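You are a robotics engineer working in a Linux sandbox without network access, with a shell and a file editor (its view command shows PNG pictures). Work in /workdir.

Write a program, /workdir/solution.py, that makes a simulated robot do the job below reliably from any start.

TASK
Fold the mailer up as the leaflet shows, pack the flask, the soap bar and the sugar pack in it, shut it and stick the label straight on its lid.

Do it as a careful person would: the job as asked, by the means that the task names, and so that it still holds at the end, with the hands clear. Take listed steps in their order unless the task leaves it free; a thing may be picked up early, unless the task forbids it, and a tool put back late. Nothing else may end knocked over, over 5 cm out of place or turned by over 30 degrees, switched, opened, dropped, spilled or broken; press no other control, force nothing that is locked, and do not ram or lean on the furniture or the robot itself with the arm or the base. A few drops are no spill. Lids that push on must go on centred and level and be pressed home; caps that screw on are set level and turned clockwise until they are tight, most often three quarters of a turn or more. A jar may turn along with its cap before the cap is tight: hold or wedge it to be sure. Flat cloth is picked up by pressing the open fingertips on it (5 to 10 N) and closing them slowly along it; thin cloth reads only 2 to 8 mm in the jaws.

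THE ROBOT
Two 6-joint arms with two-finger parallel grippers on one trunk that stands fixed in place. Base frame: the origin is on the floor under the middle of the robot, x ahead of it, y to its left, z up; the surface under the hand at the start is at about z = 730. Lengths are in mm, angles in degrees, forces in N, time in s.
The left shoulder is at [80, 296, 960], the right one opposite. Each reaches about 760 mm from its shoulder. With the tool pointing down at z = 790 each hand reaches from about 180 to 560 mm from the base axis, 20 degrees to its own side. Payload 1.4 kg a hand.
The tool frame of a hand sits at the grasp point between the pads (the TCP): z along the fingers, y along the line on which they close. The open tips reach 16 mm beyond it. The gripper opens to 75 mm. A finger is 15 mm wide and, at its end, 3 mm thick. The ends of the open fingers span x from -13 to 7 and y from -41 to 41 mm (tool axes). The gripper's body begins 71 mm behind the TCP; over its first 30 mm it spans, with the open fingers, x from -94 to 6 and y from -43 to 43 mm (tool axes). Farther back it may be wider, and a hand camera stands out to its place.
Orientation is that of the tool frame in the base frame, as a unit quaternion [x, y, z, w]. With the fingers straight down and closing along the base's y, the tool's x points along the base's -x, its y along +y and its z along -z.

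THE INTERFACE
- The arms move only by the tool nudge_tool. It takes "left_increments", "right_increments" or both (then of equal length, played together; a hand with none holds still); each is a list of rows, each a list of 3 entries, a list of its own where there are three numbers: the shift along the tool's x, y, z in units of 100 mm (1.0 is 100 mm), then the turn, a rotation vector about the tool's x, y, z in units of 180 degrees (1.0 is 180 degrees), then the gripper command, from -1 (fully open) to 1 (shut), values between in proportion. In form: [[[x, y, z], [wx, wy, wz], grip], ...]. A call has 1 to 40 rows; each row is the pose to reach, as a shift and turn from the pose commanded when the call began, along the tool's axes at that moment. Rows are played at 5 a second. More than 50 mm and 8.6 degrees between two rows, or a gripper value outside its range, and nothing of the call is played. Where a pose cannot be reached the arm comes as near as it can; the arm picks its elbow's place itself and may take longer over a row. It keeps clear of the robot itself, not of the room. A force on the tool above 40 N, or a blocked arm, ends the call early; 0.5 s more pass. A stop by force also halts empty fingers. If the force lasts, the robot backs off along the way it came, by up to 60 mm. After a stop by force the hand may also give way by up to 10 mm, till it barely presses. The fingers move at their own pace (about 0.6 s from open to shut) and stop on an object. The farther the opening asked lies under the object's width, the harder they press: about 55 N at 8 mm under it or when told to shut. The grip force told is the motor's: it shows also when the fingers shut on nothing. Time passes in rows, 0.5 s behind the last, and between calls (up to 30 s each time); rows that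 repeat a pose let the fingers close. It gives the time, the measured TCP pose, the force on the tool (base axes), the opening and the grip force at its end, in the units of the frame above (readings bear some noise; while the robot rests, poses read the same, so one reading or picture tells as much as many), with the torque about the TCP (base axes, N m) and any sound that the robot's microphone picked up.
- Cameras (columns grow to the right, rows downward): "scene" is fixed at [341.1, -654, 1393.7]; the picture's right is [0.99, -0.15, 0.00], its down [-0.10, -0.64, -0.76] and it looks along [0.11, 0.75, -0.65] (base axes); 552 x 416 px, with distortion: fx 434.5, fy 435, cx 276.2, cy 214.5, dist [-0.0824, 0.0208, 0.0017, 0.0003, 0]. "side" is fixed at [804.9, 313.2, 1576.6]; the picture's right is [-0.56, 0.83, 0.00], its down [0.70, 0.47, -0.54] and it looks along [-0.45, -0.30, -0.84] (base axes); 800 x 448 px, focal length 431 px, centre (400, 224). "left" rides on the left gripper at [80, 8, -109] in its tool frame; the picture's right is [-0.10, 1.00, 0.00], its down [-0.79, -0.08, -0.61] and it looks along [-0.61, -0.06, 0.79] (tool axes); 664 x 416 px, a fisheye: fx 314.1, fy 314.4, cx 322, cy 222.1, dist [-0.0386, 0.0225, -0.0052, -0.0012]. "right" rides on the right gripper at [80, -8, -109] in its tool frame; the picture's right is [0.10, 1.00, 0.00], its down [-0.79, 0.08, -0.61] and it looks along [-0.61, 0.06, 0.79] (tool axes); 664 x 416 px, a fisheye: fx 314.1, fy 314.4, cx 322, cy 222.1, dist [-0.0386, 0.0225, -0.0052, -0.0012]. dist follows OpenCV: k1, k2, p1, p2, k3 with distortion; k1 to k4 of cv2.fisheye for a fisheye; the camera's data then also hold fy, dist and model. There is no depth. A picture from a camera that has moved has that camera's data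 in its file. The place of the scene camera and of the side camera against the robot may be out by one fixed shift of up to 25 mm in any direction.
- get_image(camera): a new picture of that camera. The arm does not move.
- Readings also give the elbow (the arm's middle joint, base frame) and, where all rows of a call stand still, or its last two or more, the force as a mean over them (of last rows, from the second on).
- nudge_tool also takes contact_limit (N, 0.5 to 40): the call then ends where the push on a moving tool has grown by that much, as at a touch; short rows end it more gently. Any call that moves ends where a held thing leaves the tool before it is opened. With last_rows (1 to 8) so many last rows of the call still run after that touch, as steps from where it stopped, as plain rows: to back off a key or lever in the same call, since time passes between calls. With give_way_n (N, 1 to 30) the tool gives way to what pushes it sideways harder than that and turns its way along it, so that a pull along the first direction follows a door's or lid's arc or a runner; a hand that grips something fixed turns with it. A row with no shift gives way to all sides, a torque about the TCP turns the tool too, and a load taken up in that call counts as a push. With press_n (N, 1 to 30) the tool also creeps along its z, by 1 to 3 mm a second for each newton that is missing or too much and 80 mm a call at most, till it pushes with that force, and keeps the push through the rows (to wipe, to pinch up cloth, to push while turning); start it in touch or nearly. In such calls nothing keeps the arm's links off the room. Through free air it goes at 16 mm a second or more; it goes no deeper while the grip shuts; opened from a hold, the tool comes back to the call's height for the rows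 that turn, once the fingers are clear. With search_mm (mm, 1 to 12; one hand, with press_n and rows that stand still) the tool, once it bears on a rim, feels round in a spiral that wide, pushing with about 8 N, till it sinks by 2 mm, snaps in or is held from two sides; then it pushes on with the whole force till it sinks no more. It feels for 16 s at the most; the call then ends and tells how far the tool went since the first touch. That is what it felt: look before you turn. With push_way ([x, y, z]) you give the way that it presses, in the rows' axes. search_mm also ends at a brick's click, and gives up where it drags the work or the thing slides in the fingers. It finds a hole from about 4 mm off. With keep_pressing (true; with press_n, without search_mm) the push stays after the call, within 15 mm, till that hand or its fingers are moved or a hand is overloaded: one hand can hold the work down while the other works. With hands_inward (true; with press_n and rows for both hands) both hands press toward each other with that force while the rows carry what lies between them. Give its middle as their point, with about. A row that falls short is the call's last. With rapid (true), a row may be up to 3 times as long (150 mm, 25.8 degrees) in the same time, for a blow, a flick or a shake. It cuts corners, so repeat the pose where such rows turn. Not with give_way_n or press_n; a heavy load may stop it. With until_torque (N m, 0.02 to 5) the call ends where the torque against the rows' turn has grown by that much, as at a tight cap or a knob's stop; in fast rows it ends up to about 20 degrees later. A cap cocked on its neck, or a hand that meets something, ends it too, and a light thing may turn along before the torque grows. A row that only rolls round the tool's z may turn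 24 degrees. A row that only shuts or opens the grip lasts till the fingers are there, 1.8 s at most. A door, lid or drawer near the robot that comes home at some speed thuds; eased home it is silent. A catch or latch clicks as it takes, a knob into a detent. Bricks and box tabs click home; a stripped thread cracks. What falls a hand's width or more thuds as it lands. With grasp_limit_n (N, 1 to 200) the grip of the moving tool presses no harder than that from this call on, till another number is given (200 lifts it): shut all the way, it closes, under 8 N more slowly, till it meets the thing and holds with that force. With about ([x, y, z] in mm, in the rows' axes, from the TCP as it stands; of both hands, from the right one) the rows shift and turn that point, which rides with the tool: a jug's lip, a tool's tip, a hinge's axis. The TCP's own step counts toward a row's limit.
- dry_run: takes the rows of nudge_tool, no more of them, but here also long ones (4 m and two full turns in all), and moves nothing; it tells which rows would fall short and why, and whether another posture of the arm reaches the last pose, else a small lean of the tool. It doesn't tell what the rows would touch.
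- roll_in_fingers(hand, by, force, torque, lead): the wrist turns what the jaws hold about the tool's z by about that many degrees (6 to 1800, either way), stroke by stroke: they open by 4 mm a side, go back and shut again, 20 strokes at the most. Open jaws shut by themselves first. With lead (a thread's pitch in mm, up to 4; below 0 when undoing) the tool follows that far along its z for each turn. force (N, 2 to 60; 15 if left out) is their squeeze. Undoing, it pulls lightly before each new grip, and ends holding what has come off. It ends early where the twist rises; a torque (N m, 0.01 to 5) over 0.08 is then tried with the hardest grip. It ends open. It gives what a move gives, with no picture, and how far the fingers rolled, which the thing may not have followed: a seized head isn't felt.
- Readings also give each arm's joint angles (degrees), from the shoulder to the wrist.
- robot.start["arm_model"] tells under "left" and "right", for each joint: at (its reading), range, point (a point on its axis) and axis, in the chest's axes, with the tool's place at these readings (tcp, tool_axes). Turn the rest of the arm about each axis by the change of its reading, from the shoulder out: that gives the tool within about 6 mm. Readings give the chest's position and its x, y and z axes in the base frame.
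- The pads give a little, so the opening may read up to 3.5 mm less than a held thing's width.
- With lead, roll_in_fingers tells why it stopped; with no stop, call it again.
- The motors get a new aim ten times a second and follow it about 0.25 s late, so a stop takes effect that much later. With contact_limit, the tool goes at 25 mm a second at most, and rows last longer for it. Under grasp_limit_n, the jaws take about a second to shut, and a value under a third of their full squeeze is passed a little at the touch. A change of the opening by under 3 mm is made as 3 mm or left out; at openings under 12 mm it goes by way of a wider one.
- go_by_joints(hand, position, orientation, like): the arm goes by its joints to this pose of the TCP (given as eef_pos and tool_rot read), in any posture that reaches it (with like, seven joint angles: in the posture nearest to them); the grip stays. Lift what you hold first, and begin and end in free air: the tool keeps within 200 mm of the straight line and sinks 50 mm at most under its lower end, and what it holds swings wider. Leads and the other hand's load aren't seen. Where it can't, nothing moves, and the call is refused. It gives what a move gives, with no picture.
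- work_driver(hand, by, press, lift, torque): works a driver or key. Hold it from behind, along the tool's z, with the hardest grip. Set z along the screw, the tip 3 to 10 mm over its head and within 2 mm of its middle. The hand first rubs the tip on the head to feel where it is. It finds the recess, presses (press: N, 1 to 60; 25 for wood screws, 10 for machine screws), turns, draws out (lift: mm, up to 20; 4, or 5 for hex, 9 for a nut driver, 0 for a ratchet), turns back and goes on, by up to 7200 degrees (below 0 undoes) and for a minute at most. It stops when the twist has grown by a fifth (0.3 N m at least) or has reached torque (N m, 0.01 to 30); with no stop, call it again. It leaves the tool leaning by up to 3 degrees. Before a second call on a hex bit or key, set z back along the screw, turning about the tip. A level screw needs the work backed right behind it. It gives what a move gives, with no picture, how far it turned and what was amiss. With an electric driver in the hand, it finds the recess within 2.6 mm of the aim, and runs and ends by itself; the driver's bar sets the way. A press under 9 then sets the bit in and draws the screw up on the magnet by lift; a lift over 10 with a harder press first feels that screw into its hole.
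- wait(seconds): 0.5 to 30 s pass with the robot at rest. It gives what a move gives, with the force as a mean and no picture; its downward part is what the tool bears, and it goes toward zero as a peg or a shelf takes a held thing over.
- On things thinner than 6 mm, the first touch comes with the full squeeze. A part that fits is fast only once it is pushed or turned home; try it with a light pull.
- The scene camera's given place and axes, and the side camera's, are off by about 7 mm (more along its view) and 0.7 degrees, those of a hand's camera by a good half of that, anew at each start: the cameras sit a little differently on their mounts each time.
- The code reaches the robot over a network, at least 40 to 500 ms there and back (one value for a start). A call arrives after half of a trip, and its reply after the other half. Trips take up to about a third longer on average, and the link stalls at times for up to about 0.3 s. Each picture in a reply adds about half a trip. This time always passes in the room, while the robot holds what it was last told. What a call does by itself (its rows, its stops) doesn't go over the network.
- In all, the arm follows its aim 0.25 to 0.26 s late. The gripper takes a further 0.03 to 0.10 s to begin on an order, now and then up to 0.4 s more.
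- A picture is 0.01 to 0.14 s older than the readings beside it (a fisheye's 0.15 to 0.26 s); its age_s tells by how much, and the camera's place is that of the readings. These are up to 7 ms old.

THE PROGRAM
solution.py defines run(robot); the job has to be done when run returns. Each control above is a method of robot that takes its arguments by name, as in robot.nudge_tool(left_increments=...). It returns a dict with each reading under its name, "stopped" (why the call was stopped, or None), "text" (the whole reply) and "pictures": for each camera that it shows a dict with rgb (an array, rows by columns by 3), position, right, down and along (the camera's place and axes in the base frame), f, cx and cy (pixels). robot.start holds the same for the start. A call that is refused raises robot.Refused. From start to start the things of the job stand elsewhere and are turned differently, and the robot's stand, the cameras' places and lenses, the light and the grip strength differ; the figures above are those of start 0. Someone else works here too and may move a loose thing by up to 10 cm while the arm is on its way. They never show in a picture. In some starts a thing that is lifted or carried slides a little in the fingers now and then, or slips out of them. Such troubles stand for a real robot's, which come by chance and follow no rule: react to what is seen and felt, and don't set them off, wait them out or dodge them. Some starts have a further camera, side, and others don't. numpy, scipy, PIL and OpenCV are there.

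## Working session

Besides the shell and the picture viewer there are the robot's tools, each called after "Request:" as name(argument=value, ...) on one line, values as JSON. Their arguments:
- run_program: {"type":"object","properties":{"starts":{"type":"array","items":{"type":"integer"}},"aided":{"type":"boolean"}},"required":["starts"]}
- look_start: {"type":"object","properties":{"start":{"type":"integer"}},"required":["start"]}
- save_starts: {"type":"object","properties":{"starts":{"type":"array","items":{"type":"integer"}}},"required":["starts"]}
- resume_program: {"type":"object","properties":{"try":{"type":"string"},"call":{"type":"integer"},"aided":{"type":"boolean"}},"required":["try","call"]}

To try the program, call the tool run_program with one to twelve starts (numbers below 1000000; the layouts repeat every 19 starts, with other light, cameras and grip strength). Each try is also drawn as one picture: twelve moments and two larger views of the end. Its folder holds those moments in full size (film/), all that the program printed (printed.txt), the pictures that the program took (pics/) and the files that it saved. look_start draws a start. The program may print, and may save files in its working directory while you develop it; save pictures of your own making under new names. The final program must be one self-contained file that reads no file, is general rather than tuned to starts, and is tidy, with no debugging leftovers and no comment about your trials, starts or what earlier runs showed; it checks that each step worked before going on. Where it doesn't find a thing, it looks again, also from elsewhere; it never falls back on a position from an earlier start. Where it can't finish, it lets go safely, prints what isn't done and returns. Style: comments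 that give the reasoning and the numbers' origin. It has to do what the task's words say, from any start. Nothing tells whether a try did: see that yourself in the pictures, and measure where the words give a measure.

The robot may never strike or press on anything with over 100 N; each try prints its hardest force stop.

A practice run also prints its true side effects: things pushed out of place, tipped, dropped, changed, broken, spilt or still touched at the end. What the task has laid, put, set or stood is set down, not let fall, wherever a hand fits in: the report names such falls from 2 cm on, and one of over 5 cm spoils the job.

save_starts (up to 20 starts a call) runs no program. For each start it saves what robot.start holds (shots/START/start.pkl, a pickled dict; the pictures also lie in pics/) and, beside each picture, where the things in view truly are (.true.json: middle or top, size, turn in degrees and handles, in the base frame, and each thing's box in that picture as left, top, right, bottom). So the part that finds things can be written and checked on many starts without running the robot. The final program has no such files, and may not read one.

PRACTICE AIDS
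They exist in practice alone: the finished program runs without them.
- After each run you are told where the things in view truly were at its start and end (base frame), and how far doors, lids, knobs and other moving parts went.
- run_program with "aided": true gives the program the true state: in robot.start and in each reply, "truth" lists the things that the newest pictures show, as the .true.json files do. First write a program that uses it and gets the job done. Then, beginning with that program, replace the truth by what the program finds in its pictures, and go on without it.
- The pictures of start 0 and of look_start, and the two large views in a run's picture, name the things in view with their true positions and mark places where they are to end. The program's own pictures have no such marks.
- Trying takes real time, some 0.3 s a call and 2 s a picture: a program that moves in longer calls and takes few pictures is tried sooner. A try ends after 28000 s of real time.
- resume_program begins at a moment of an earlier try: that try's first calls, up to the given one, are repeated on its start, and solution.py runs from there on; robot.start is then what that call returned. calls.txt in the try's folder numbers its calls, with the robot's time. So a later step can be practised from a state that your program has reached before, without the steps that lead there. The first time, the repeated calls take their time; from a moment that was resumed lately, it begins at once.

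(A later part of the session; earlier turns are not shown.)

```bash
cd /workdir; sed -n 273,302p src/fold.py; cat exp/common.py; python3 tools/lg.py 86:23 440 2100 | cut -c1-220 | head -70
```

```text
        self.swing_side(side, 36, lambda *rest: (210, *rest), (210, 95, 0, 5), (210, 45, 0, 10))
        self.look(side, moved=4, changed=side_angles(side, (37, 0, 38)), spread=3, otherwise=side_angles(side, (0, 0, 65)))

    def break_top(self, side):
        """Break the crease of the narrow top strip, which else stays straight while the soft one beside it takes the bend,
        and the tabs miss their slots. The pads cover the inner wall, the strip and 6 mm more; the table backs the outer wall."""
        broken = self.swing_side(side, 56, lambda outer, top, inner: (168, outer, top + 0.55 * inner, 0),
                                 (170, 3, 66, 0), (170, 4, 114, 0), (171, 62, 50, 0), (171, 35, 60, 0))
        self.look(side, moved=4, changed=side_angles(side, (25, 64, 19) if broken else (53, 7, 16)), spread=3)

    def raise_back(self, holder, site):
        """Swing the back wall up by its standing ears. A wrist turns through only half of the way, and the lid's
        weight would tip the blank if it were let go, so the hands take turns. The holder stays."""
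        for hand, start, end in ((other(holder), 0, 52), (holder, 46, 89)):
            s, name = SIDES[hand], hand + ' back ear'

            def place(slant, ear, angle):
                return self.pinch_pose(name, (s * 138, 86), 90 + s * (90 + slant), s, {name: ear, 'back': angle})

            def rating(slant, ear):
                T = place(slant, ear, start)
                return self.rate(hand, [(T @ pose([0, 0, -65]), 30), (T, 30), (place(slant, ear, end), 3)],
                                 self.posture(other(hand)), [self.card(), self.card(), self.card({'back': end})])

            grip = self.choose([(start + more, ear) for ear in (90, 86) for more in (0, -5, 5, -10)], rating, f'the {name}', -1)
            self.pinch(hand, lambda: place(*grip, self.tracker.angles['back']), 36, aside=s * 45 * cos(self.tracker.angles[name]))
            if hand == holder:
                self.let_go(other(hand), 25, 45, 25)
            M, now = self.tracker.M, self.tracker.angles['back']
            goal = site if hand == holder else M

TRUE = {'mailer front wall': 'front', 'mailer back wall': 'back', 'mailer lid': 'lid', 'mailer tuck flap': 'tuck'}
for _s in HANDS: TRUE.update({f'mailer {_s} {a}': f'{_s} {c}' for a, c in (('inner wall', 'inner'), ('outer wall', 'outer'), ('wall top', 'top'), ('front ear', 'front ear'), ('back ear', 'back ear'), ('lid wing', 'wing'))})
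MOCK = globals().get('MOCK', False)
def now(d): return {TRUE[k]: v['now'] for k, v in d.truth.items() if k in TRUE}
def where(b, h, point=TIP): return apply(inv(b.tracker.M) @ b.arms[h].true_pose(), point).round(1)
def tips(b, h): w = b.arms[h].width / 2; return f"{where(b, h, [0, -w, 16])}{where(b, h, [0, w, 16])} f{b.arms[h].squeeze}"
def aided_look(b, *names, moved=0, changed=None, spread=8, otherwise=None):
    d = b.robot; tr = b.tracker; ps = [b.picture(name) for name in names]
    tr.loosen(moved, changed or {}, spread)
    for k in range(len(names)): d.log[-1 - k][3].update(P=tr.P.astype(np.float64), x0=tr.x.copy(), changed=changed, moved=moved, spread=spread, otherwise=otherwise, true=now(d), fresh=list(d.fresh), names=names)
    if not MOCK and d.helped:
        for k, v in now(d).items(): tr.expect(tr.block['mailer'][6 + CREASES.index(k)], v, 0.3)
    n = [tr.update(ps, changed or (), otherwise)]
    wrong = ' '.join(f"{short(k)}{tr.angles[k]:.0f}/{v:.0f}" for k, v in now(d).items() if abs(tr.angles[k] - v) > 5)
    m = d.truth.get('mailer'); off = np.r_[tr.M[:2, 3] - m['centre'][:2], wrap(yaw(tr.M) - m['yaw'])] if m else np.zeros(3)
    jump = np.abs(off - getattr(d, 'off', 0)).max() > 3 if 'off' in d.__dict__ else True
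    if not MOCK and (changed or d.verbose or not all(n) or jump or wrong != d.__dict__.get('wrong')):
        d.say('look', ''.join(x[0] for x in names), *n, f'off{off.round()}' if jump else '', *[f'{short(k)}~{v:.0f}' for k, v in list((changed or {}).items())[:4]], f'WRONG {wrong}' if wrong and wrong != d.__dict__.get('wrong') else '', d.angles())
    if not MOCK and d.rescue:
        seen = {t['name'] for l in d.log[-len(names):] for t in l[2].get('truth') or []} | set(d.fresh)
        for k in seen & set(TRUE):
            v = d.truth[k]['now']
            if abs(tr.angles[TRUE[k]] - v) > 14: d.say('RESCUE', short(TRUE[k])); tr.expect(tr.block['mailer'][6 + CREASES.index(TRUE[k])], v, 2)
    d.wrong = wrong
    if jump: d.off = off
    return sum(n)
def short(k): return ''.join(w[0] for w in k.split()) if ' ' in k else k[:2]
def aid(helped=False):
    Dev.helped = helped; Dev.rescue = globals().get('RESCUE', False)
    find0 = find
    def found(picture, looks, T, reach, ground=WOOD):
        s, T = find0(picture, looks, T, reach, ground); d = Dev.it
        n = [k for k, v in LOOKS.items() if v[-1] == looks[-1]][0]; t = d.truth.get(n)
        if t and not MOCK: d.say('find', n[:4], f'{s:.2f}', np.r_[T[:2, 3] - t['centre'][:2] - d.off[:2], wrap(yaw(T) - t['yaw'])].round())
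        return s, T
    globals()['find'] = found
    Bot.glance = aided_look
    choose, go = Folder.choose, Bot.go
    def chosen(b, options, rating, what, *a):
        o = choose(b, options, rating, what, *a); s = f"{what[4:]} {' '.join(str(x) if np.isscalar(x) else str(np.round(x[:2, -1] if np.ndim(x) == 2 else x, 1)) for x in o)}"
        if what != 'a view' and s != b.robot.__dict__.get('chosen'): b.robot.say(s, round(rating(*o), 1))
        b.robot.chosen = s; return o
    site0 = Job.best_site
    def sited(b, *a):
        S = site0(b, *a); r = Rehearsal(b, np.inf); getattr(r, a[0])(S, *a[1:]); b.robot.say('site', *S[:2, 3].round().astype(int), round(yaw(S)), f'c{r.want:.1f}'); return S
    Job.best_site = sited
    def went(b, h, *a, **k):
        go(b, h, *a, **k); d = b.robot
        if d.verbose: d.say(h[0], tips(b, h), d.angles())
    Folder.choose, Bot.go = chosen, went
def whole(d, last=99, first=None):
    """the job from its start or from a saved state on"""
    aid(); b = d.bot = d.restore() if STATE else Job(d)
    globals()['print'] = d.say
    for k in range(getattr(b, 'stage', 0) if first is None else first, min(len(STAGES), last + 1)):
        t = time.process_time(); b.stage = k
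        if not b.attempt(*STAGES[k]): d.say('GIVEN UP', k); break
        b.stage = k + 1; open(f'mark_{k}.pkl', 'wb').write(d.state())
        d.say('DONE', k, STAGES[k][1], f'{time.process_time() - t:.0f}s', *([f"{n[:4]}{np.r_[x.T[:2, 3] - (d.truth[n]['centre'][:2] + d.off[:2] if n in d.truth and n in LOOKS else 0), yaw(x.T) - (d.truth[n]['yaw'] if n in d.truth and n in LOOKS else 0)].round()}" for n, x in b.things.items()] if k == 1 and not MOCK else []))
    else:
        if last > 50: b.withdraw()
    return b
[450] ODD ['heard: click, click']
[458] ODD ['right hand out of reach, approached as far as the arm can: row 4 (row ']
[459] ODD ['right hand out of reach, approached as far as the arm can: row 1 (row ']
[460] ODD ['right hand out of reach, approached as far as the arm can: row 1 (row ']
[461] ODD ['right hand out of reach, approached as far as the arm can: row 1 (row ']
[462] ODD ['right hand out of reach, approached as far as the arm can: row 1 (row ']
[463] ODD ['right hand out of reach, approached as far as the arm can: row 1 (row ']
[464] ODD ['right hand out of reach, approached as far as the arm can: row 1 (row ']
[473] look r 155  ro~18 ri~25 WRONG rfe97/90 M381,-100,731 -97 bw=90 fw=91 rfe=90 row=11
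[473] DONE 11 fold_body 17s
[473] site 380 -101 -97 c0.0
[473] rolled left side 10 30 35 0.9
[483] right side 30 -5 1
[484] ODD ['right hand out of reach, approached as far as the arm can: row 12 (row']
[485] ODD ['right hand out of reach, approached as far as the arm can: row 1 (row ']
[486] ODD ['right hand out of reach, approached as far as the arm can: row 1 (row ']
[488] ODD ['right hand out of reach, approached as far as the arm can: row 1 (row ']
[503] ODD ['right hand out of reach, approached as far as the arm can: row 4 (row ']
[504] ODD ['right hand out of reach, approached as far as the arm can: row 1 (row ']
[505] ODD ['right hand out of reach, approached as far as the arm can: row 1 (row ']
[506] ODD ['right hand out of reach, approached as far as the arm can: row 1 (row ']
[507] ODD ['right hand out of reach, approached as far as the arm can: row 1 (row ']
[508] ODD ['right hand out of reach, approached as far as the arm can: row 1 (row ']
[509] ODD ['right hand out of reach, approached as far as the arm can: row 2 (row ']
[510] ODD ['right hand out of reach, approached as far as the arm can: row 1 (row ']
[511] ODD ['right hand out of reach, approached as far as the arm can: row 1 (row ']
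[512] ODD ['right hand out of reach, approached as far as the arm can: row 1 (row ']
[513] ODD ['right hand out of reach, approached as far as the arm can: row 1 (row ']
[514] ODD ['right hand out of reach, approached as far as the arm can: row 1 (row ']
[515] ODD ['right hand out of reach, approached as far as the arm can: row 1 (row ']
[516] ODD ['right hand out of reach, approached as far as the arm can: row 1 (row ']
[517] ODD ['right hand out of reach, approached as far as the arm can: row 1 (row ']
[518] ODD ['right hand out of reach, approached as far as the arm can: row 1 (row ']
[519] ODD ['right hand out of reach, approached as far as the arm can: row 1 (row ']
[520] ODD ['right hand out of reach, approached as far as the arm can: row 1 (row ']
[521] ODD ['right hand out of reach, approached as far as the arm can: row 1 (row ']
[522] ODD ['right hand out of reach, approached as far as the arm can: row 1 (row ']
[523] ODD ['right hand out of reach, approached as far as the arm can: row 1 (row ']
[524] ODD ['right hand out of reach, approached as far as the arm can: row 1 (row ']
[525] ODD ['right hand out of reach, approached as far as the arm can: row 1 (row ']
[526] ODD ['right hand out of reach, approached as far as the arm can: row 1 (row ']
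[527] ODD ['right hand out of reach, approached as far as the arm can: row 1 (row ']
[528] ODD ['right hand out of reach, approached as far as the arm can: row 1 (row ']
[529] ODD ['right hand out of reach, approached as far as the arm can: row 1 (row ']
[530] ODD ['right hand out of reach, approached as far as the arm can: row 1 (row ']
[531] ODD ['right hand out of reach, approached as far as the arm can: row 1 (row ']
[532] ODD ['right hand out of reach, approached as far as the arm can: row 1 (row ']
[533] ODD ['right hand out of reach, approached as far as the arm can: row 1 (row ']
[534] ODD ['right hand out of reach, approached as far as the arm can: row 1 (row ']
[535] ODD ['right hand out of reach, approached as far as the arm can: row 1 (row ']
[536] ODD ['right hand out of reach, approached as far as the arm can: row 1 (row ']
[537] ODD ['right hand out of reach, approached as far as the arm can: row 1 (row ']
[538] ODD ['right hand out of reach, approached as far as the arm can: row 1 (row ']
[539] ODD ['right hand out of reach, approached as far as the arm can: row 1 (row ']
[540] ODD ['right hand out of reach, approached as far as the arm can: row 1 (row ']
[541] ODD ['right hand out of reach, approached as far as the arm can: row 1 (row ']
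[542] ODD ['right hand out of reach, approached as far as the arm can: row 1 (row ']
[543] ODD ['right hand out of reach, approached as far as the arm can: row 1 (row ']
[544] ODD ['right hand out of reach, approached as far as the arm can: row 1 (row ']
[545] ODD ['right hand out of reach, approached as far as the arm can: row 1 (row ']
[546] ODD ['right hand out of reach, approached as far as the arm can: row 1 (row ']
[547] ODD ['right hand out of reach, approached as far as the arm can: row 1 (row ']
[548] ODD ['right hand out of reach, approached as far as the arm can: row 1 (row ']
[549] ODD ['right hand out of reach, approached as far as the arm can: row 1 (row ']
[550] ODD ['right hand out of reach, approached as far as the arm can: row 1 (row ']
[551] ODD ['right hand out of reach, approached as far as the arm can: row 1 (row ']
[552] ODD ['right hand out of reach, approached as far as the arm can: row 1 (row ']
[553] ODD ['right hand out of reach, approached as far as the arm can: row 1 (row ']
[554] ODD ['right hand out of reach, approached as far as the arm can: row 1 (row ']
[555] ODD ['right hand out of reach, approached as far as the arm can: row 1 (row ']Traceback (most recent call last):
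  File "/workdir/tools/lg.py", line 14, in <module>
    if not n or lo<=int(n[1])<=hi: print(l[:200])
                                   ~~~~~^^^^^^^^^
BrokenPipeError: [Errno 32] Broken pipe
```

```bash
cd /workdir; cat src/bot.py; cat src/arm.py
```

```text
# ---------------------------------------------------------------- moving

UP = np.array([0, 0, 1.0])
PRESS = -12.5 * UP      # N; with the card's friction of 0.35 it holds the blank against the creases' 3 N
LEVERS = (8, 8, 7, 5, 4, 2.5)       # about how far the hand moves (mm) for a degree of each joint


class Stopped(Failure):
    """The robot ended a move early."""


def other(hand):
    return HANDS[hand == 'left']


def span(a, b):
    """About how far the hand moves between two sets of joint angles."""
    return np.abs((b - a) * LEVERS).max()


def route(arm, start, end, free):
    """Stops in joint space with free legs between them: straight, or over the top, or else
    where two trees of random steps meet that grow from both ends."""
    def moved(q, shift, turn=(0, 0, 0)):
        return arm.solve(pose(shift) @ arm.true_pose(q, 0) @ twist([0, 0, 0, *turn]))

    over = [[moved(q, by * UP) for q in ends] for by in (40, 90, 150) for ends in ([start], [end], [start, end])]
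    for ways in [[]] + over:
        stops = [start, *ways, end]
        if all(arm.leeway(q) > 0 for q in ways) and all(map(free, stops, stops[1:])):
            return stops
    chance, trees = np.random.default_rng(0), ([[start]], [[end]])
    for k in range(1200):
        mine, theirs = trees[k % 2], trees[1 - k % 2]
        path = mine[chance.integers(len(mine))]
        q = moved(path[-1], chance.normal(25 * UP, 50), chance.normal(0, 12, 3))
        if arm.leeway(q) > 0 and free(path[-1], q):
            mine.append(path + [q])
            rest = min(theirs, key=lambda one: span(one[-1], q))
            if free(q, rest[-1]):
                return (mine[-1] + rest[::-1])[::-1 if k % 2 else 1]
    raise Failure(f'the {arm.hand} hand finds no free way')


class Bot:
    """Moves the hands along true poses, making up for the arms' errors, softness and friction."""
    to_beat = -np.inf       # while options are compared, a rating under this need not be worked out in full

    def __init__(self, robot):
        self.robot = robot
        self.arms = {hand: Arm(robot.start, hand) for hand in HANDS}
        self.tracker = Tracker(self.arms)
        self.things = {}            # name: Block
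        self.gains = {}             # each camera's white balance
        self.clicks = 0             # heard so far; each of the four tabs clicks home
        self.read(robot.start)

    def read(self, reply):
        self.reply = reply
        self.clicks += str(reply.get('heard')).count('click')
        for arm in self.arms.values():
            arm.take_reading(reply)

    def check(self, condition, trouble):
        if not condition:
            raise Failure(trouble)

    def anchor(self, hand):
        """Rows count from the robot's last command, which is not known at the start or after a stop.
        A move by the joints, to where the hand already is, sets it."""
        arm = self.arms[hand]
        T = arm.read_pose(arm.goal)
        self.robot.go_by_joints(hand=hand, position=T[:3, 3].tolist(), like=np.insert(arm.goal, 2, 0).tolist(),
                                orientation=Rotation.from_matrix(T[:3, :3]).as_quat().tolist())
        arm.told, arm.adrift = arm.goal, False
        self.read(self.robot.wait(seconds=0.5))

    def picture(self, name, data=None):
        picture = Picture(name, data or self.robot.get_image(camera=name)['pictures'][name])
        if name in HANDS:
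            picture.q, picture.way = self.arms[name].q, self.arms[name].way
        picture.T = self.tracker.camera(picture)[0]
        picture.colour = picture.rgb * self.gains.get(name, np.float32(1))
        picture.covered = np.zeros(picture.rgb.shape[:2], np.uint8)
        for arm in self.arms.values():
            draw_arm(picture.covered, picture, arm)
        return picture

    def glance(self, *names, moved=0, changed=None, spread=8, otherwise=None):
        """Take pictures and bring the mailer's state up to date. Returns how many edge points fit.
        Changed gives the angles at which creases should now stand, otherwise those at which a failure would leave them."""
        pictures = [self.picture(name) for name in names]
        self.tracker.loosen(moved, changed or {}, spread)
        return self.tracker.update(pictures, changed or (), otherwise)

    def look(self, *names, moved=2, **creases):
        """As glance; where the mailer is not as expected, all cameras search for it."""
        self.check(self.glance(*names, moved=moved, **creases) or self.glance('scene', *HANDS, moved=20, **creases),
                   'the mailer cannot be made out')

    def send(self, hand, table, **options):
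        """Play rows of commanded joint angles and opening, split where they pass the robot's 50 mm and 8.6 degrees."""
        arm = self.arms[hand]
        table = np.vstack([[*arm.told, arm.opening], table])
        poses = [arm.read_pose(row[:6]) for row in table]
        parts = [int(np.divide(gap(A, B), (45, 7.5)).max()) + 1 for A, B in zip(poses, poses[1:])]
        at = np.concatenate([i + np.arange(1, n + 1) / n for i, n in enumerate(parts)])
        table = np.array([np.interp([0, *at], np.arange(len(table)), column) for column in table.T]).T
        poses = [arm.read_pose(row[:6]) for row in table[:41]]
        steps = [untwist(inv(poses[0]) @ T) for T in poses]
        rows = [[(step[:3] / 100).tolist(), (step[3:] / 180).tolist(), 1 - row[6] / 37.5] for step, row in zip(steps, table)][1:]
        self.read(self.robot.nudge_tool(**{hand + '_increments': rows}, **options))
        stopped = self.reply['stopped'] or ''
        short = re.search(r'out of reach.*?row (\d+).*?short by ([\d.]+) mm', self.reply['text'])
        number = re.search(r'row (\d+)', stopped) or short
        done = int(number[1]) if number else len(rows)
        arm.told, arm.opening = table[done, :6], float(table[done, 6])
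        if stopped:
            idle = self.arms[other(hand)]
            kept = [*idle.told, idle.opening]
            for one in (arm, idle):
                one.told, one.adrift = one.q, True      # the robot now holds the poses that it has got to
            # Card that slides along the pads also counts as a thing that has left the tool.
            if len(arm.load) or 'left the tool' not in stopped:
                arm.goal, arm.push, idle.push = arm.q, np.zeros(6), np.zeros(6)
                raise Stopped(f'the {hand} hand was {stopped.split(";")[0]}')
            if idle.push.any():
                self.send(idle.hand, [kept])
            done -= 1
        elif short:
            # The robot has kept its command off its own body. That may cut a corner or weaken a push; more is a failure.
            share = min(float(short[2]) / (gap(*poses[done - 1:done + 1])[0] + 0.1), 1)
            arm.told, arm.adrift = arm.told + share * (table[done - 1, :6] - arm.told), True
            if float(short[2]) > (70 if arm.push.any() else 35):
                arm.goal, arm.push = arm.q, np.zeros(6)
                raise Stopped(f'the {hand} hand would meet the robot itself')
        if done + 1 < len(table):
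            self.send(hand, table[done + 1:], **options)

    def follow(self, hand, joints, openings, push=None, point=TIP, hold=2, **options):
        """Run through these joint angles, each command ahead by the joint's friction lag. The joints are
        springs, so a push (N, at this point of the tool) is made by commanding them further still."""
        arm = self.arms[hand]
        commands, reached = [], arm.q
        for k, q in enumerate(joints):
            way = np.clip((q - reached) / 0.15, -1, 1)
            reached = np.where(np.abs(way) == 1, q, reached)
            share = min((k + 1) / min(len(joints), 4), 1)
            wanted = np.zeros(6) if push is None else arm.give(q, np.asarray(push, float), point)
            command = q + way * np.where(way > 0, arm.lag[1], arm.lag[0]) + (1 - share) * arm.push + share * wanted
            commands.append(np.clip(command, arm.range[:, 0] + 0.5, arm.range[:, 1] - 0.5))
        arm.goal, arm.push = joints[-1], wanted
        table = np.c_[commands, np.clip(openings, 0, 75)]
        self.send(hand, np.vstack([table] + [table[-1:]] * hold), **options)

    def here(self, hand):
        return self.arms[hand].true_pose(self.arms[hand].goal, 0)

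    def go(self, hand, *path, opening=None, speed=20, **options):
        """Lead the hand through these poses in straight lines; speed is in mm per row (5 rows a second).
        The opening is one value, set at once, or a list with a value for each pose."""
        arm = self.arms[hand]
        path = [self.here(hand), *path]
        opening = arm.opening if opening is None else opening
        stops = [opening] * len(path) if np.isscalar(opening) else [arm.opening, *opening]
        joints, openings = [], []
        for A, B, a, b in zip(path, path[1:], stops, stops[1:]):
            length, angle = gap(A, B)
            count = int(max(length / speed, abs(b - a) / speed, angle / min(5, speed / 2))) + 1
            if len(path) == 2 and (arm.push.any() or options.get('push') is not None):
                count = max(count, 4)
            for t in np.arange(1, count + 1) / count:
                joints.append(arm.solve(between(A, B, t)))
                openings.append(a + t * (b - a))
        worst = min(joints, key=arm.leeway)
        if arm.leeway(worst) < -2:
            raise Failure(f'the {hand} hand cannot reach that far (joints {worst.round()})')
        self.follow(hand, joints, openings, **options)

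    def creep(self, hand, T, back):
        """Come to a pose in two equal legs from `back` away; the first shows how far each joint trails here."""
        arm = self.arms[hand]
        self.go(hand, pose(back) @ T, hold=0)
        before = arm.goal
        self.go(hand, pose(np.divide(back, 2)) @ T, speed=6)
        for j in np.flatnonzero(np.abs(arm.goal - before) > 0.4):
            forward = arm.goal[j] > before[j]
            arm.lag[int(forward), j] = np.clip((arm.told[j] - arm.q[j]) * (1 if forward else -1), 0.2, 2)
        self.go(hand, T, speed=6)

    # ------------------------------------------------------------ keeping clear

    def posture(self, hand, T=None, opening=None, tip=None):
        """An arm's balls, as commanded and as they truly are: now, or with its hand at T and, if a tip
        is given, pressing down with it."""
        arm = self.arms[hand]
        if T is None:
            return balls(arm, arm.told, arm.opening), placed(arm, arm.goal, arm.opening)[1]
        q = arm.solve(T, 0)
        read, true = placed(arm, q, opening, T)
        return read if tip is None else balls(arm, q + arm.give(q, PRESS, tip), opening), true

    def spare(self, body, beside=None, card=None, touching=False, but=()):
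        """The room (mm) that an arm has beyond what it needs: from the robot's stand, the table, the things
        on it, the other arm (beside) and the card (a k-d tree). Touching lets the fingers off the last and the table."""
        read, true = body
        free = true[2 * len(ROUGH_FINGER):] if touching else true
        room = [np.maximum(read[:, 0] - PLATFORM[0], read[:, 2] - PLATFORM[1]) - read[:, 3], free[:, 2] - free[:, 3] - TABLE - 8]
        room += [thing.distance(true[:, :3]) - true[:, 3] - 8 for name, thing in self.things.items() if name not in but]
        if beside is not None:
            room += [distance(read, beside[0]) - GUARD, distance(true, beside[1]) - 15]
        if card is not None:
            room.append(card.query(free[:, :3], distance_upper_bound=120)[0] - free[:, 3] - (4 if touching else 12))
        return min(np.min(r) for r in room)

    def card(self, angles=None, M=None):
        return cKDTree(card_points(self.tracker.M if M is None else M, {**self.tracker.angles, **(angles or {})}))

    def clearance(self, M):
        """How far the card would be from feeder and leaflet, with the mailer at this pose."""
        points = card_points(M, self.tracker.angles)
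        return min([np.inf] + [thing.distance(points).min() for name, thing in self.things.items() if name not in ITEMS])

    def rate(self, hand, keys, beside=None, cards=None, but=()):
        """How well a hand fits these poses and openings: 1 with room to spare, below 0 not at all."""
        arm = self.arms[hand]
        worst = min(1, *[(arm.leeway(arm.solve(key[0], 0)) - 1.5) / 10 for key in keys])
        for key, card in zip(keys, cards or [None] * len(keys)):
            if worst > self.to_beat:
                worst = min(worst, self.spare(self.posture(hand, *key), beside, card, True, but) / 15)
        return worst

    def best(self, options, rating):
        """The first option that rates well, or else the best one; and its rating."""
        outer, best, highest = self.to_beat, options[0], -np.inf
        for option in options:
            self.to_beat = highest
            score = rating(*option)
            if score > highest:
                best, highest = option, score
            if highest > 0.7:
                break
        self.to_beat = outer
        return best, highest

    def choose(self, options, rating, what, least=-0.3):
        option, score = self.best(options, rating)
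        self.check(score > least, f'no hand can get at {what}')
        return option

    def travel(self, hand, T, opening=None, speed=30):
        """Go to T through free air, by the joints, round whatever is in the way."""
        arm = self.arms[hand]
        if arm.adrift:
            self.anchor(hand)
        opening = arm.opening if opening is None else opening
        start, end = arm.goal, arm.solve(T)
        if arm.leeway(end) < -2:
            raise Failure(f'the {hand} hand cannot reach that far (joints {end.round()})')
        beside, card, wide = self.posture(other(hand)), self.card(), max(opening, arm.opening)

        def spare(q):
            return self.spare(placed(arm, q, wide), beside, card)

        def steps(a, b, size):
            return np.linspace(a, b, int(span(a, b) / size) + 2)[1:]

        def free(a, b):
            # Where the hand starts or ends close to something, the way must lead straight off it.
            return all(spare(q) > min(0, *[room + 0.2 * span(q, at) for at, room in ends]) - 2 for q in steps(a, b, 15))

        ends = [(q, spare(q)) for q in (start, end)]
        stops = route(arm, start, end, free)
        joints = np.vstack([steps(a, b, speed) for a, b in zip(stops, stops[1:])])
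        self.follow(hand, list(joints), [opening] * len(joints))

    def approach(self, hand, place, opening=None):
        """Travel to the pose that place() gives and have a look; once more if the mailer has moved meanwhile."""
        for _ in range(3):
            T = place()
            self.travel(hand, T, opening)
            self.look(hand)
            if gap(T, place())[0] < 15:
                return
        raise Failure('the mailer does not keep still')

    def park(self, hand):
        T = pose([310, 380 if hand == 'left' else -380, 970], DOWN)
        if gap(T, self.arms[hand].true_pose())[0] > 30:
            self.travel(hand, T)

    # ------------------------------------------------------------ getting one's bearings

    # Poses of the left hand (the right one's mirror them) from which it looks at the blank: x, y from the blank,
    # height, and bearing, pitch and lean. They work each joint through the range in which it is used later.
    VIEWS = ((330, 60, 210, 180, 0, 0), (450, 220, 150, 90, 25, 0), (330, 130, 140, 180, 10, 40), (340, 60, 130, 100, 25, 30),
             (400, 40, 130, 220, -10, 0), (330, 90, 130, 180, 20, -20), (420, 200, 140, 80, 0, -20))

    def find_mailer(self):
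        """Find the blank, and measure each arm's errors on it."""
        for hand in HANDS:
            self.park(hand)
        score, M = max((find_blank(self.picture(name)) for name in ('scene', *HANDS)), key=lambda found: found[0])
        if score < 0.3:
            raise Failure('the flat mailer is not to be seen')
        self.tracker.put(M)
        self.first_look('scene')
        for hand, s in zip(HANDS, (1, -1)):
            good = 0
            for x, y, z, bearing, pitch, lean in self.VIEWS:
                T = pose([x, s * (y + np.clip(s * self.tracker.M[1, 3], 0, 120)), TABLE + z], upright(s * bearing, pitch, s * lean))
                if self.rate(hand, [(T, 75)]) > 0:
                    self.travel(hand, T, 75)
                    good += bool(self.glance(hand) if good > 2 else self.first_look(hand))
            if good < 3:
                raise Failure(f'the {hand} camera does not make out the mailer')
            self.park(hand)

    def first_look(self, name):
        """A look from a camera whose place is so uncertain that the blank has to be searched for."""
        picture = self.picture(name)
        score, M = find_blank(picture)
        off = gap(M, self.tracker.M) if score else (np.inf, 0)
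        if off[0] < 120 and off[1] < 15:
            picture.T = self.tracker.M @ inv(M) @ picture.T
            self.gains[name] = white_balance(picture, card_points(self.tracker.M, {}))
            picture.colour = picture.rgb * self.gains[name]
        return self.tracker.observe(picture)


# ---------------------------------------------------------------- the arms

# What lies between a motor reading and the true pose of hand and camera: name, number of values,
# their spread. The task gives "some millimetres and mostly 2 to 6 degrees" for their sum.
ARM_ERRORS = (('zero', 6, (1.5, 1.5, 1.5, 3, 3, 3)),     # joint zeros, degrees
              ('gain', 6, 0.7),                          # degrees per radian of travel
              ('sag', 6, (0.01, 0.05, 0.1, 0.6, 0.6, 0.01)),   # degrees per N m of gravity
              ('play', 6, 0.07),                         # degrees behind the motor, beyond 0.1
              ('foot', 6, (6, 6, 4, 0.8, 0.8, 0.01)),    # the arm's mount on the trunk
              ('links', 4, 1.2),                         # mm
              ('mount', 6, (3, 3, 4, 0.4, 0.4, 0.4)))    # the camera on the hand
STIFFNESS = np.array([80, 80, 80, 10, 10, 10])            # N m per radian, from force against lag
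STRAIGHT = np.array([0, 0, 90, 0, 90, 0.0])               # upper arm upright, the rest pointing ahead
ARM_SPREAD = np.concatenate([np.broadcast_to(s, n) for _, n, s in ARM_ERRORS])
ARM_SPLIT = np.cumsum([n for _, n, _ in ARM_ERRORS])[:-1]


class Arm:
    """Kinematics of one arm, and what it was last told and last read."""
    USED = [0, 1, 3, 4, 5, 6]       # the model's third joint is a dummy

    def __init__(self, start, hand):
        self.hand = hand
        model = start['arm_model'][hand]
        chest = np.array(start['chest position'], float)
        self.at = np.array(model['at'])[self.USED]
        self.range = np.array(model['range'])[self.USED]
        self.point = np.array(model['point'])[self.USED] + chest
        self.axis = unit(np.array(model['axis'])[self.USED])
        self.home = pose(model['tcp'] + chest, Rotation.from_matrix(np.array(model['tool_axes']).T).as_matrix())
        self.lens = inv(self.home) @ Picture(hand, start['pictures'][hand]).given
        self.errors = np.zeros(len(ARM_SPREAD))
        self.q = self.at.copy()             # motor readings
        self.told = self.at.copy()          # the command, as joint angles
        self.adrift = True                  # the command is only roughly known
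        self.goal = self.at.copy()          # where the last move was meant to end
        self.way = np.zeros(6)              # which way each joint last ran
        # How far each joint stays behind its command, running backwards and forwards (degrees).
        self.lag = np.array([[0.45, 1.55, 1.05, 0.75, 0.78, 0.7], [0.45, 1.25, 0.75, 0.75, 0.78, 0.7]])
        self.opening = self.width = 75.0
        self.squeeze = 0.0
        self.push = np.zeros(6)             # the part of the command that only makes force
        self.load = np.zeros((0, 3))        # points of what the hand carries, in the tool frame
        self.straight = self.chain(STRAIGHT)

    def chain(self, q):
        T = np.eye(4)
        points, axes = np.empty((6, 3)), np.empty((6, 3))
        for j in range(6):
            points[j] = T[:3, :3] @ self.point[j] + T[:3, 3]
            axes[j] = T[:3, :3] @ self.axis[j]
            T = T @ turn_about(self.point[j], self.axis[j], q[j] - self.at[j])
        return T @ self.home, points, axes

    def read_pose(self, q):
        """The pose that the robot itself reckons for these joint angles."""
        return self.chain(q)[0]

    def true_pose(self, q=None, way=None, errors=None):
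        q = self.q if q is None else q
        way = self.way if way is None else way
        zero, gain, sag, play, foot, links, _ = np.split(self.errors if errors is None else errors, ARM_SPLIT)
        T, p, a = self.chain(q)
        # Rough link weights (N) are enough: they only shape the sag, whose size is fitted.
        weights = np.array([0, 12, 10, 4.5, 4, 7.5])
        centres = np.array([p[0], (p[1] + p[2]) / 2, (p[2] + p[3]) / 2, p[4], p[5], apply(T, [-38, 0, -100])])
        arms = (np.cumsum((weights[:, None] * centres)[::-1], 0)[::-1] - np.cumsum(weights[::-1])[::-1, None] * p) / 1000
        torque = arms[:, 0] * a[:, 1] - arms[:, 1] * a[:, 0]
        T, p, a = self.chain(q + zero + gain * np.radians(q - self.at) + sag * torque - (0.1 + play) * way)
        T[:3, 3] += links[:3] @ unit(p[2:5] - p[1:4]) + links[3] * a[1]
        return pose(p[0]) @ twist(foot) @ pose(-p[0]) @ T

    def camera(self, q=None, way=None, errors=None):
        errors = self.errors if errors is None else errors
        return self.true_pose(q, way, errors) @ self.lens @ twist(errors[-6:])

    def give(self, q, force, point):
        """How far the command has to lie beyond q (degrees) for this point of the tool to exert this force."""
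        T, p, a = self.chain(q)
        return np.degrees(np.cross(a, apply(T, point) - p) @ force / 1000 / STIFFNESS)

    def inverse(self, T):
        """Joint angles of the faultless arm for pose T, in closed form: a turning base, three
        parallel joints, and two wrist joints whose axes cross."""
        T0, p, a = self.straight
        wrist = np.array([p[4, 0], p[4, 1], p[5, 2]])
        w = apply(T, apply(inv(T0), wrist)) - p[0]
        bearing = np.degrees(np.arctan2(w[1], w[0]))
        R = rot('z', -bearing) @ T[:3, :3] @ T0[:3, :3].T
        dip, swing = np.arctan2(-R[2, 0], R[0, 0]), np.arcsin(np.clip(R[1, 0], -1, 1))
        roll = np.arctan2(-R[1, 2], R[1, 1])
        # In the arm's plane, as complex numbers: forwards is real, upwards imaginary.
        upper, fore, last = [complex(d[0], d[2]) for d in (p[2] - p[1], p[3] - p[2], wrist - p[3])]
        to = complex(np.hypot(w[0], w[1]) - (p[1, 0] - p[0, 0]), w[2] - (p[1, 2] - p[0, 2])) - last * np.exp(-1j * dip)
        cosine = (abs(to) ** 2 - abs(upper) ** 2 - abs(fore) ** 2) / (2 * abs(upper * fore))
        bend = np.arccos(np.clip(cosine, -1, 1)) - np.clip(3 * (cosine - 1), 0, 1)      # out of reach: the elbow bends back
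        elbow = bend - np.angle(upper / fore)
        shoulder = np.angle((upper + fore * np.exp(-1j * elbow)) / to)
        q = np.degrees([np.radians(bearing) * a[0, 2], shoulder, elbow, dip - shoulder - elbow, swing * a[4, 2], roll * a[5, 0]])
        return wrap(q) + STRAIGHT

    def solve(self, T, rounds=3):
        """Motor angles that truly give pose T; they may lie beyond the joints' ranges."""
        wanted = self.inverse(T)
        q = wanted - self.errors[:6]
        for _ in range(max(rounds, int(q[2] < 50)) if self.leeway(q) > -10 else 0):      # a stretched elbow magnifies small errors
            q = q + wrap(wanted - self.inverse(self.true_pose(q, 0)))
        return q

    def leeway(self, q):
        """Degrees to the nearest joint limit, less the friction lead; the elbow is straight at 14."""
        return min((q - self.range[:, 0]).min() - 2, (self.range[:, 1] - q).min() - 2, q[2] - 24)

    def take_reading(self, reply):
        q = np.array(reply[self.hand + '_joint angles'], float)[self.USED]
        self.way = np.clip(self.way + (q - self.q) / 0.15, -1, 1)
        self.q = q
        self.width = reply[self.hand + '_grip_width']
        self.squeeze = reply[self.hand + '_grip_force']
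        self.force = np.array(reply[self.hand + '_force'], float)
```

```bash
cd /workdir; cat tools/lg.py; sed -i 's/^    if not n or lo<=int(n\[1\])<=hi: print(l\[:200\])/    if (not n or lo<=int(n[1])<=hi) and not ("out of reach" in l and "out of reach" in prev): print(l[:200])\n    prev=l/; s/^for l in /prev=""\nfor l in /' tools/lg.py; python3 tools/lg.py 86:23 473 2100 | cut -c1-200 | head -60
```

```text
"""compact view of a run's log: only what changed from line to line"""
import sys,re,glob
from where import folder
f=folder(sys.argv[1])+'/log.txt'; last={}; m0=None; lo=int(sys.argv[2]) if len(sys.argv)>2 else 0; hi=int(sys.argv[3]) if len(sys.argv)>3 else 9999
for l in open(f):
    l=l.rstrip(); n=re.match(r'\[(\d+)\]',l)
    m=re.search(r' M\[(.*?)\] (\S+) t(\S+)(.*)',l)
    if m:
        M='M'+','.join(str(round(float(x))) for x in m[1].split(','))+f' {float(m[2]):.0f}'+(f' t{m[3]}' if m[3]!='0' else ''); out=[M] if M!=m0 else []; m0=M
        for k,v in re.findall(r'(\w+)=(\S+)',m[4]):
            if abs(float(v)-last.get(k,0))>=1.5: out.append(f'{k}={float(v):.0f}'); last[k]=float(v)
        l=l[:m.start()]+' '+' '.join(out)
    l=re.sub(r'\[([-\d. ]+)\]',lambda x:'['+' '.join(f'{float(v):.0f}' for v in x[1].split())+']',l); l=re.sub(r'(\[[-\d ]+\])\1',r'\1',l).replace('np.float64','')
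    if not n or lo<=int(n[1])<=hi: print(l[:200])
[473] look r 155  ro~18 ri~25 WRONG rfe97/90 M381,-100,731 -97 bw=90 fw=91 rfe=90 row=11
[473] DONE 11 fold_body 17s
[473] site 380 -101 -97 c0.0
[473] rolled left side 10 30 35 0.9
[483] right side 30 -5 1
[484] ODD ['right hand out of reach, approached as far as the arm can: row 12 (row']
[660] look r 106  ro~90 rt~80 ri~99 rfe~90 WRONG rt80/69 ri99/109 M374,-104,732 -99 lbe=90 lfe=90 liw=98 low=90 lwt=82 riw=109 row=90 rwt=69
[660] right ridge 8 30 0.7
[675] look r 136  ro~90 rt~80 ri~99 rfe~90 WRONG rt80/70 ri99/108 M375,-104,732 -99
[675] right ridge 15 210 0.6
[688] look r 68  ro~90 rt~80 ri~99 rfe~90 WRONG rt80/70 ri99/107 riw=107
[688] right ridge 15 0 0.7
[701] right side 30 -5 1
[703] ODD ['right hand out of reach, approached as far as the arm can: row 4 (row ']
[707] look r 119  WRONG rt80/70 ri99/106 M376,-104,731 -99
[708] ODD ['right hand out of reach, approached as far as the arm can: row 1 (row ']
[957] look r 116  ro~90 rt~80 ri~99 rfe~90 WRONG rt80/70 ri99/109 M374,-103,731 -99 riw=109
[957] right ridge 15 210 0.7
[972] look r 69  ro~90 rt~80 ri~99 rfe~90 WRONG rt80/70 ri99/108 M375,-103,731 -99
[985] look r 67  ro~90 rt~80 ri~99 rfe~90 WRONG rt80/70 ri99/107 riw=107
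[985] right ridge 8 30 0.8
[998] right side 30 -5 1
[1000] ODD ['right hand out of reach, approached as far as the arm can: row 3 (row ']
[1004] look r 123  WRONG rt80/70 ri99/106 M376,-104,731 -99
[1005] ODD ['right hand out of reach, approached as far as the arm can: row 1 (row ']
[1196] look r 143  ro~90 rt~80 ri~99 rfe~90 WRONG rt80/69 ri99/109 M373,-104,732 -100 liw=96 lwt=84 riw=109
[1196] right ridge 15 210 0.7
[1200] look r 65  WRONG rt80/70 ri99/109 M374,-104,731 -100
[1211] look r 69  ro~90 rt~80 ri~99 rfe~90 WRONG rt80/70 ri99/108 
[1224] look r 67  ro~90 rt~80 ri~99 rfe~90 WRONG rt80/70 ri99/107 M374,-104,731 -99 riw=107
[1224] right ridge 15 0 0.7
[1237] right side 30 -5 1
[1239] ODD ['right hand out of reach, approached as far as the arm can: row 4 (row ']
[1243] look r 127  WRONG rt80/70 ri99/106 M375,-104,732 -99
[1244] ODD ['right hand out of reach, approached as far as the arm can: row 1 (row ']
[1483] look r 120  ro~90 rt~80 ri~99 rfe~90 WRONG ro51/88 rfe99/89 rt48/62 ri67/53 M371,-108,733 -100 t1 riw=53 rwt=62
[1484] look r 119  ro~90 rt~80 ri~99 rfe~90  
[1485] look r 121  ro~90 rt~80 ri~99 rfe~90  
[1485] Trouble with rolling the right side: the tabs of the right side do not click home
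[1496] look ls 494  rfe~99 rbe~92 ro~51 ri~67 WRONG rfe99/89 rt48/62 ri71/53 M372,-107,731 -100 liw=94
[1496] RESCUE ri
[1501] look rs 505  rfe~99 rbe~92 ro~48 ri~53 WRONG rfe99/89 rt48/62 ri67/53 
[1501] site 380 -95 -97 c0.0
[1501] front wall left 30 34 1
[1504] look l 84  WRONG rfe99/89 rt48/62 ri68/53 
[1513] look ls 295  WRONG rfe99/89 rt48/62 ri69/53 M382,-100,731 -97
[1513] rolled left side 10 30 35 0.9
[1520] right side 30 -5 1
[1536] ODD ['right hand out of reach, approached as far as the arm can: row 2 (row ']
[1615] look r 100  ro~90 rt~80 ri~99 rfe~90 WRONG rt80/69 ri99/109 lt80/86 M378,-102,731 -99 lwt=86 riw=109 rwt=69
[1615] right ridge 15 210 0.7
[1630] look r 71  ro~90 rt~80 ri~99 rfe~90 WRONG rt80/70 ri99/108 lt80/86 M378,-103,731 -99
[1643] look r 64  ro~90 rt~80 ri~99 rfe~90 WRONG rt80/70 ri99/107 lt80/86 M378,-103,731 -98 riw=107
[1643] right ridge 8 30 0.9
[1656] right side 30 -5 1
[1658] ODD ['right hand out of reach, approached as far as the arm can: row 4 (row ']
[1661] look r 119  WRONG rt80/70 ri99/106 lt80/86 M379,-103,731 -98
[1662] ODD ['right hand out of reach, approached as far as the arm can: row 1 (row ']
[1821] look r 104  ro~90 rt~80 ri~99 rfe~90 WRONG rt80/69 ri99/109 li99/94 lt80/87 M377,-102,731 -99 riw=109
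[1821] right ridge 15 210 0.7
```

```bash
cd /workdir; cat tools/stops.py; cat tools/fast.py; cat src/shape.py
```

```text
"""all stops and out-of-reach replies of a run, with the model's clearances for the commanded rows"""
import sys,re; sys.path.insert(0,'/workdir/tools')
from lib import *
for d in sorted(glob.glob(f'/workdir/runs/{int(sys.argv[1]):03d}_start*')):
    run=f"{sys.argv[1]}:{d.split('start')[-1]}"
    if not re.search('out of reach|was stopped',open(d+'/log.txt').read()): continue
    L=sum([pickle.load(open(f,'rb')) for f in sorted(glob.glob(d+'/log?.pkl'))],[]); b=up(bot_from(run,'end')); n0=int(open(d+'/solution.py').read().split('\nN0 = ')[-1].split('\n')[0]); seen=0
    for i,(nm,kw,r,ex) in enumerate(L):
        if nm=='nudge_tool' and ('out of reach' in r['text'] or r['stopped'] and 'left the tool' not in r['stopped']):
            seen+=1
            if seen>int(os.environ.get('N',2)): break
            h='left' if 'left_increments' in kw else 'right'; a=b.arms[h]; T0=a.read_pose(ex[h]['told']); o=b.arms[other(h)]; res=[]
            for row in kw[h+'_increments']:
                q=a.inverse(T0@twist([*np.multiply(row[0],100),*np.multiply(row[1],180)])); B=balls(a,q,(1-row[2])*37.5); pl=np.maximum(B[:,0]-164,B[:,2]-900)-B[:,3]
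                res.append((pl.min(),distance(B,balls(o,ex[o.hand]['told'],10))-35,min((q-a.range[:,0]).min(),(a.range[:,1]-q).min()),q,B[pl.argmin()]))
            t=[l for l in r['text'].split('\n') if 'out of reach' in l or 'stopped' in l][0]; k=re.search(r'row (\d+)',t); k=int(k[1])-1 if k else -1
            print(run,n0+i,h[0],t[:int(os.environ.get('W',200))],f'|{len(res)} rows; plat {res[k][0]:.0f} at {res[k][4].round()} guard {res[k][1]:.0f} joint {res[k][2]:.0f}',res[k][3].round())
"""logs without decoding pictures; per-call records"""
import sys,re; sys.path.insert(0,'/workdir/tools')
import lib
from lib import *
from multiprocessing import Pool
@functools.lru_cache(2)
def rawlog(run): return sum([pickle.load(open(f,'rb')) for f in sorted(glob.glob(folder(run)+'/log?.pkl'))],[])
lib.log=rawlog
def runs(n): return sorted([f"{n}:{d.split('start')[-1]}" for d in glob.glob(f'/workdir/runs/{int(n):03d}_start*')],key=lambda r:int(r.split(':')[1]))
def lines(run,pat): return [(int(re.match(r'\[(\d+)',l)[1]),l.strip()) for l in open(folder(run)+'/log.txt') if re.match(r'\[\d',l) and re.search(pat,l)]
class Run:
    def __init__(s,run): s.name=run; s.S=states(run); s.TT=truths(run); s.b=up(bot_from(run,'end')); s.n0=min(s.S)
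    def ref(s,n):
        set_state(s.b,s.S[n][1]); s.G=s.b.tracker.M@inv(tpose(s.TT[n-s.n0]['mailer']))
    def hand(s,n): return 'left' if 'left_increments' in s.S[n][4] else 'right' if 'right_increments' in s.S[n][4] else None
    def pose(s,n,h):
        ang,ex,r,nm,kw=s.S[n]; a=s.b.arms[h]; set_state(s.b,ex); return inv(s.G@tpose(s.TT[n-s.n0]['mailer']))@a.true_pose(np.array(r[h+'_joint angles'])[a.USED],0)
    def tip(s,n,h,p=TIP): return apply(s.pose(n,h),p)
    def ang(s,n,*k): return [round(s.S[n][0].get(x,0)) for x in k]
    def width(s,n,h): return s.S[n][2][h+'_grip_width']
def each(f,n):
    with Pool(2) as p:
        for r in p.imap(f,runs(n) if not isinstance(n,list) else n):
            if r: print(r,flush=True)


# ---------------------------------------------------------------- the room that an arm takes

def lattice(corners, step):
    """Points all over the skin of the solid whose eight corners are given, as a 2 x 2 x 2 array."""
    corners = np.reshape(corners, (2, 2, 2, 3)).astype(float)
    counts = [int(np.linalg.norm(np.diff(corners, axis=k), axis=-1).max() / step) + 2 for k in range(3)]
    u, v, w = [np.c_[1 - t, t] for t in (np.linspace(0, 1, n) for n in counts)]
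    points = np.einsum('ai,bj,ck,ijkd->abcd', u, v, w, corners)
    skin = np.ones(counts, bool)
    skin[1:-1, 1:-1, 1:-1] = False
    return points[skin]


def slab(a, b, step):
    """The solid between two rectangles, each given as z, x from, x to, y from, y to."""
    return lattice([[x, y, z] for z, x0, x1, y0, y1 in (a, b) for x in (x0, x1) for y in (y0, y1)], step)


def finger(step):
    """One finger with its pad at y = 0 (tool axes); measured in the hands' pictures of each other."""
    sections = ((16, -6, 6, 0, 2.5), (-2, -20, 6, 0, 5.5), (-36, -55, 7, 0, 19), (-55, -90, 7, 0, 27))
    return np.vstack([slab(a, b, step * k) for a, b, k in zip(sections, sections[1:], (1, 1.6, 2.2))])


def both(points, opening):
    return np.vstack([(points + [0, opening / 2, 0]) * [1, side, 1] for side in (-1, 1)])


FINGER, ROUGH_FINGER = finger(2.5), finger(9)
PALM = slab((-60, -94, 6, -40, 40), (-85, -94, 6, -43, 43), 18)
PLATFORM = 164, 900         # the robot keeps its arms ahead of or above these, for its own stand
GUARD = 35                  # and it keeps them this far apart


def rod(a, b, radius):
    n = int(np.linalg.norm(np.subtract(a, b)) / max(radius * 0.7, 8)) + 2
    return np.linspace([*a, radius], [*b, radius], n)


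def balls(arm, q, opening):
    """The arm as balls (x, y, z, radius), fingers first, where its motors read it to be."""
    tool, p, axes = arm.chain(q)
    eye = arm.lens[:3, 3]
    hand = np.vstack([np.pad(np.vstack([both(ROUGH_FINGER, opening), PALM, arm.load]), ((0, 0), (0, 1))),
                      rod([-44, 0, -100], [-44, 0, -170], 30), rod([-20, 0, -125], eye + [0, 0, -14], 6),
                      rod(eye + [5, 0, -7], eye + [8, 0, -11], 16)])
    hand[:, :3] = apply(tool, hand[:, :3])
    wrist = apply(tool, [-44, 0, -166])
    along = unit(p[3] - p[2])
    knuckle = p[2] + 55 * along + 50 * np.cross(along, axes[2])       # the forearm is cranked upwards
    return np.vstack([hand, rod(wrist, p[4] + unit(p[4] - wrist) * 8, 42), rod(p[4], p[3], 34),
                      rod(p[3], knuckle, 38), rod(knuckle, p[2], 42)])


def placed(arm, q, opening, T=None):
    """The arm's balls where the motors read them, and where they truly are."""
    read = balls(arm, q, opening)
    T = arm.true_pose(q, 0) if T is None else T
    return read, np.c_[apply(T @ inv(arm.read_pose(q)), read[:, :3]), read[:, 3]]


def draw_arm(mask, picture, arm):
    """Mark the pixels in which an arm may stand."""
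    T = arm.true_pose()
    for part in (*np.split(both(ROUGH_FINGER, arm.width), 2), PALM, PALM * [1, 1.25, 1.2] + [6, 0, 0]):
        uv, ok = picture.project(apply(T, part))
        if ok.any():
            hull = cv2.convexHull(np.int32(uv))
            cv2.fillPoly(mask, [hull], 1)
            cv2.polylines(mask, [hull], True, 1, 14 if picture.name == arm.hand else 6)
    links = placed(arm, arm.q, 0)[1][2 * len(ROUGH_FINGER) + len(PALM) + len(arm.load):]
    links = np.vstack([links, rod(*arm.chain(arm.q)[1][1:3], 42)])
    uv, _ = picture.project(links[:, :3])
    for centre, (*point, radius) in zip(uv, np.c_[apply(inv(picture.T), links[:, :3]), links[:, 3]]):
        if point[2] > radius:
            cv2.circle(mask, np.int32(centre).tolist(), int(picture.f[0] * radius / np.linalg.norm(point)) + 2, 1, -1)


def distance(a, b):
    """The least gap between two sets of balls, up to 60 mm."""
    a, b = [one[np.all((one > two.min(0) - 150) & (one < two.max(0) + 150), 1)] for one, two in ((a, b), (b, a))]
    return (cdist(a[:, :3], b[:, :3]) - a[:, 3:] - b[:, 3]).min(initial=60)


class Block:
    """Something that stands on the table: a pose, and its lowest and highest corner in that frame."""

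    def __init__(self, T, bounds):
        self.T, (self.low, self.high) = T, np.array(bounds, float)

    def skin(self):
        (x0, y0, z0), (x1, y1, z1) = self.low, self.high
        return slab((z0, x0, x1, y0, y1), (z1, x0, x1, y0, y1), 15)

    def distance(self, points):
        points = apply(inv(self.T), points)
        beyond = np.maximum(points - self.high, [*self.low[:2], -np.inf] - points)     # there is no room underneath
        return np.linalg.norm(np.maximum(beyond, 0), axis=-1) + np.minimum(beyond.max(-1), 0)


def make_grids(step=9):
    grids = {}
    for k, (name, panel) in enumerate(PANELS.items()):
        low, high = panel.outline.min(0), panel.outline.max(0)
        grid = np.mgrid[low[0] + 2:high[0]:step, low[1] + 2:high[1]:step].reshape(2, -1).T
        grid = np.vstack([grid[inside(panel.outline, grid)], EDGE_AT[EDGE_PANEL == k]])
        grids[name] = np.c_[grid, np.full(len(grid), CARD / 2)]
    return grids


GRIDS = make_grids()


def card_points(M, angles, names=PANELS):
    poses = panel_poses(M, angles)
    return np.vstack([apply(poses[name], GRIDS[name]) for name in names])
```

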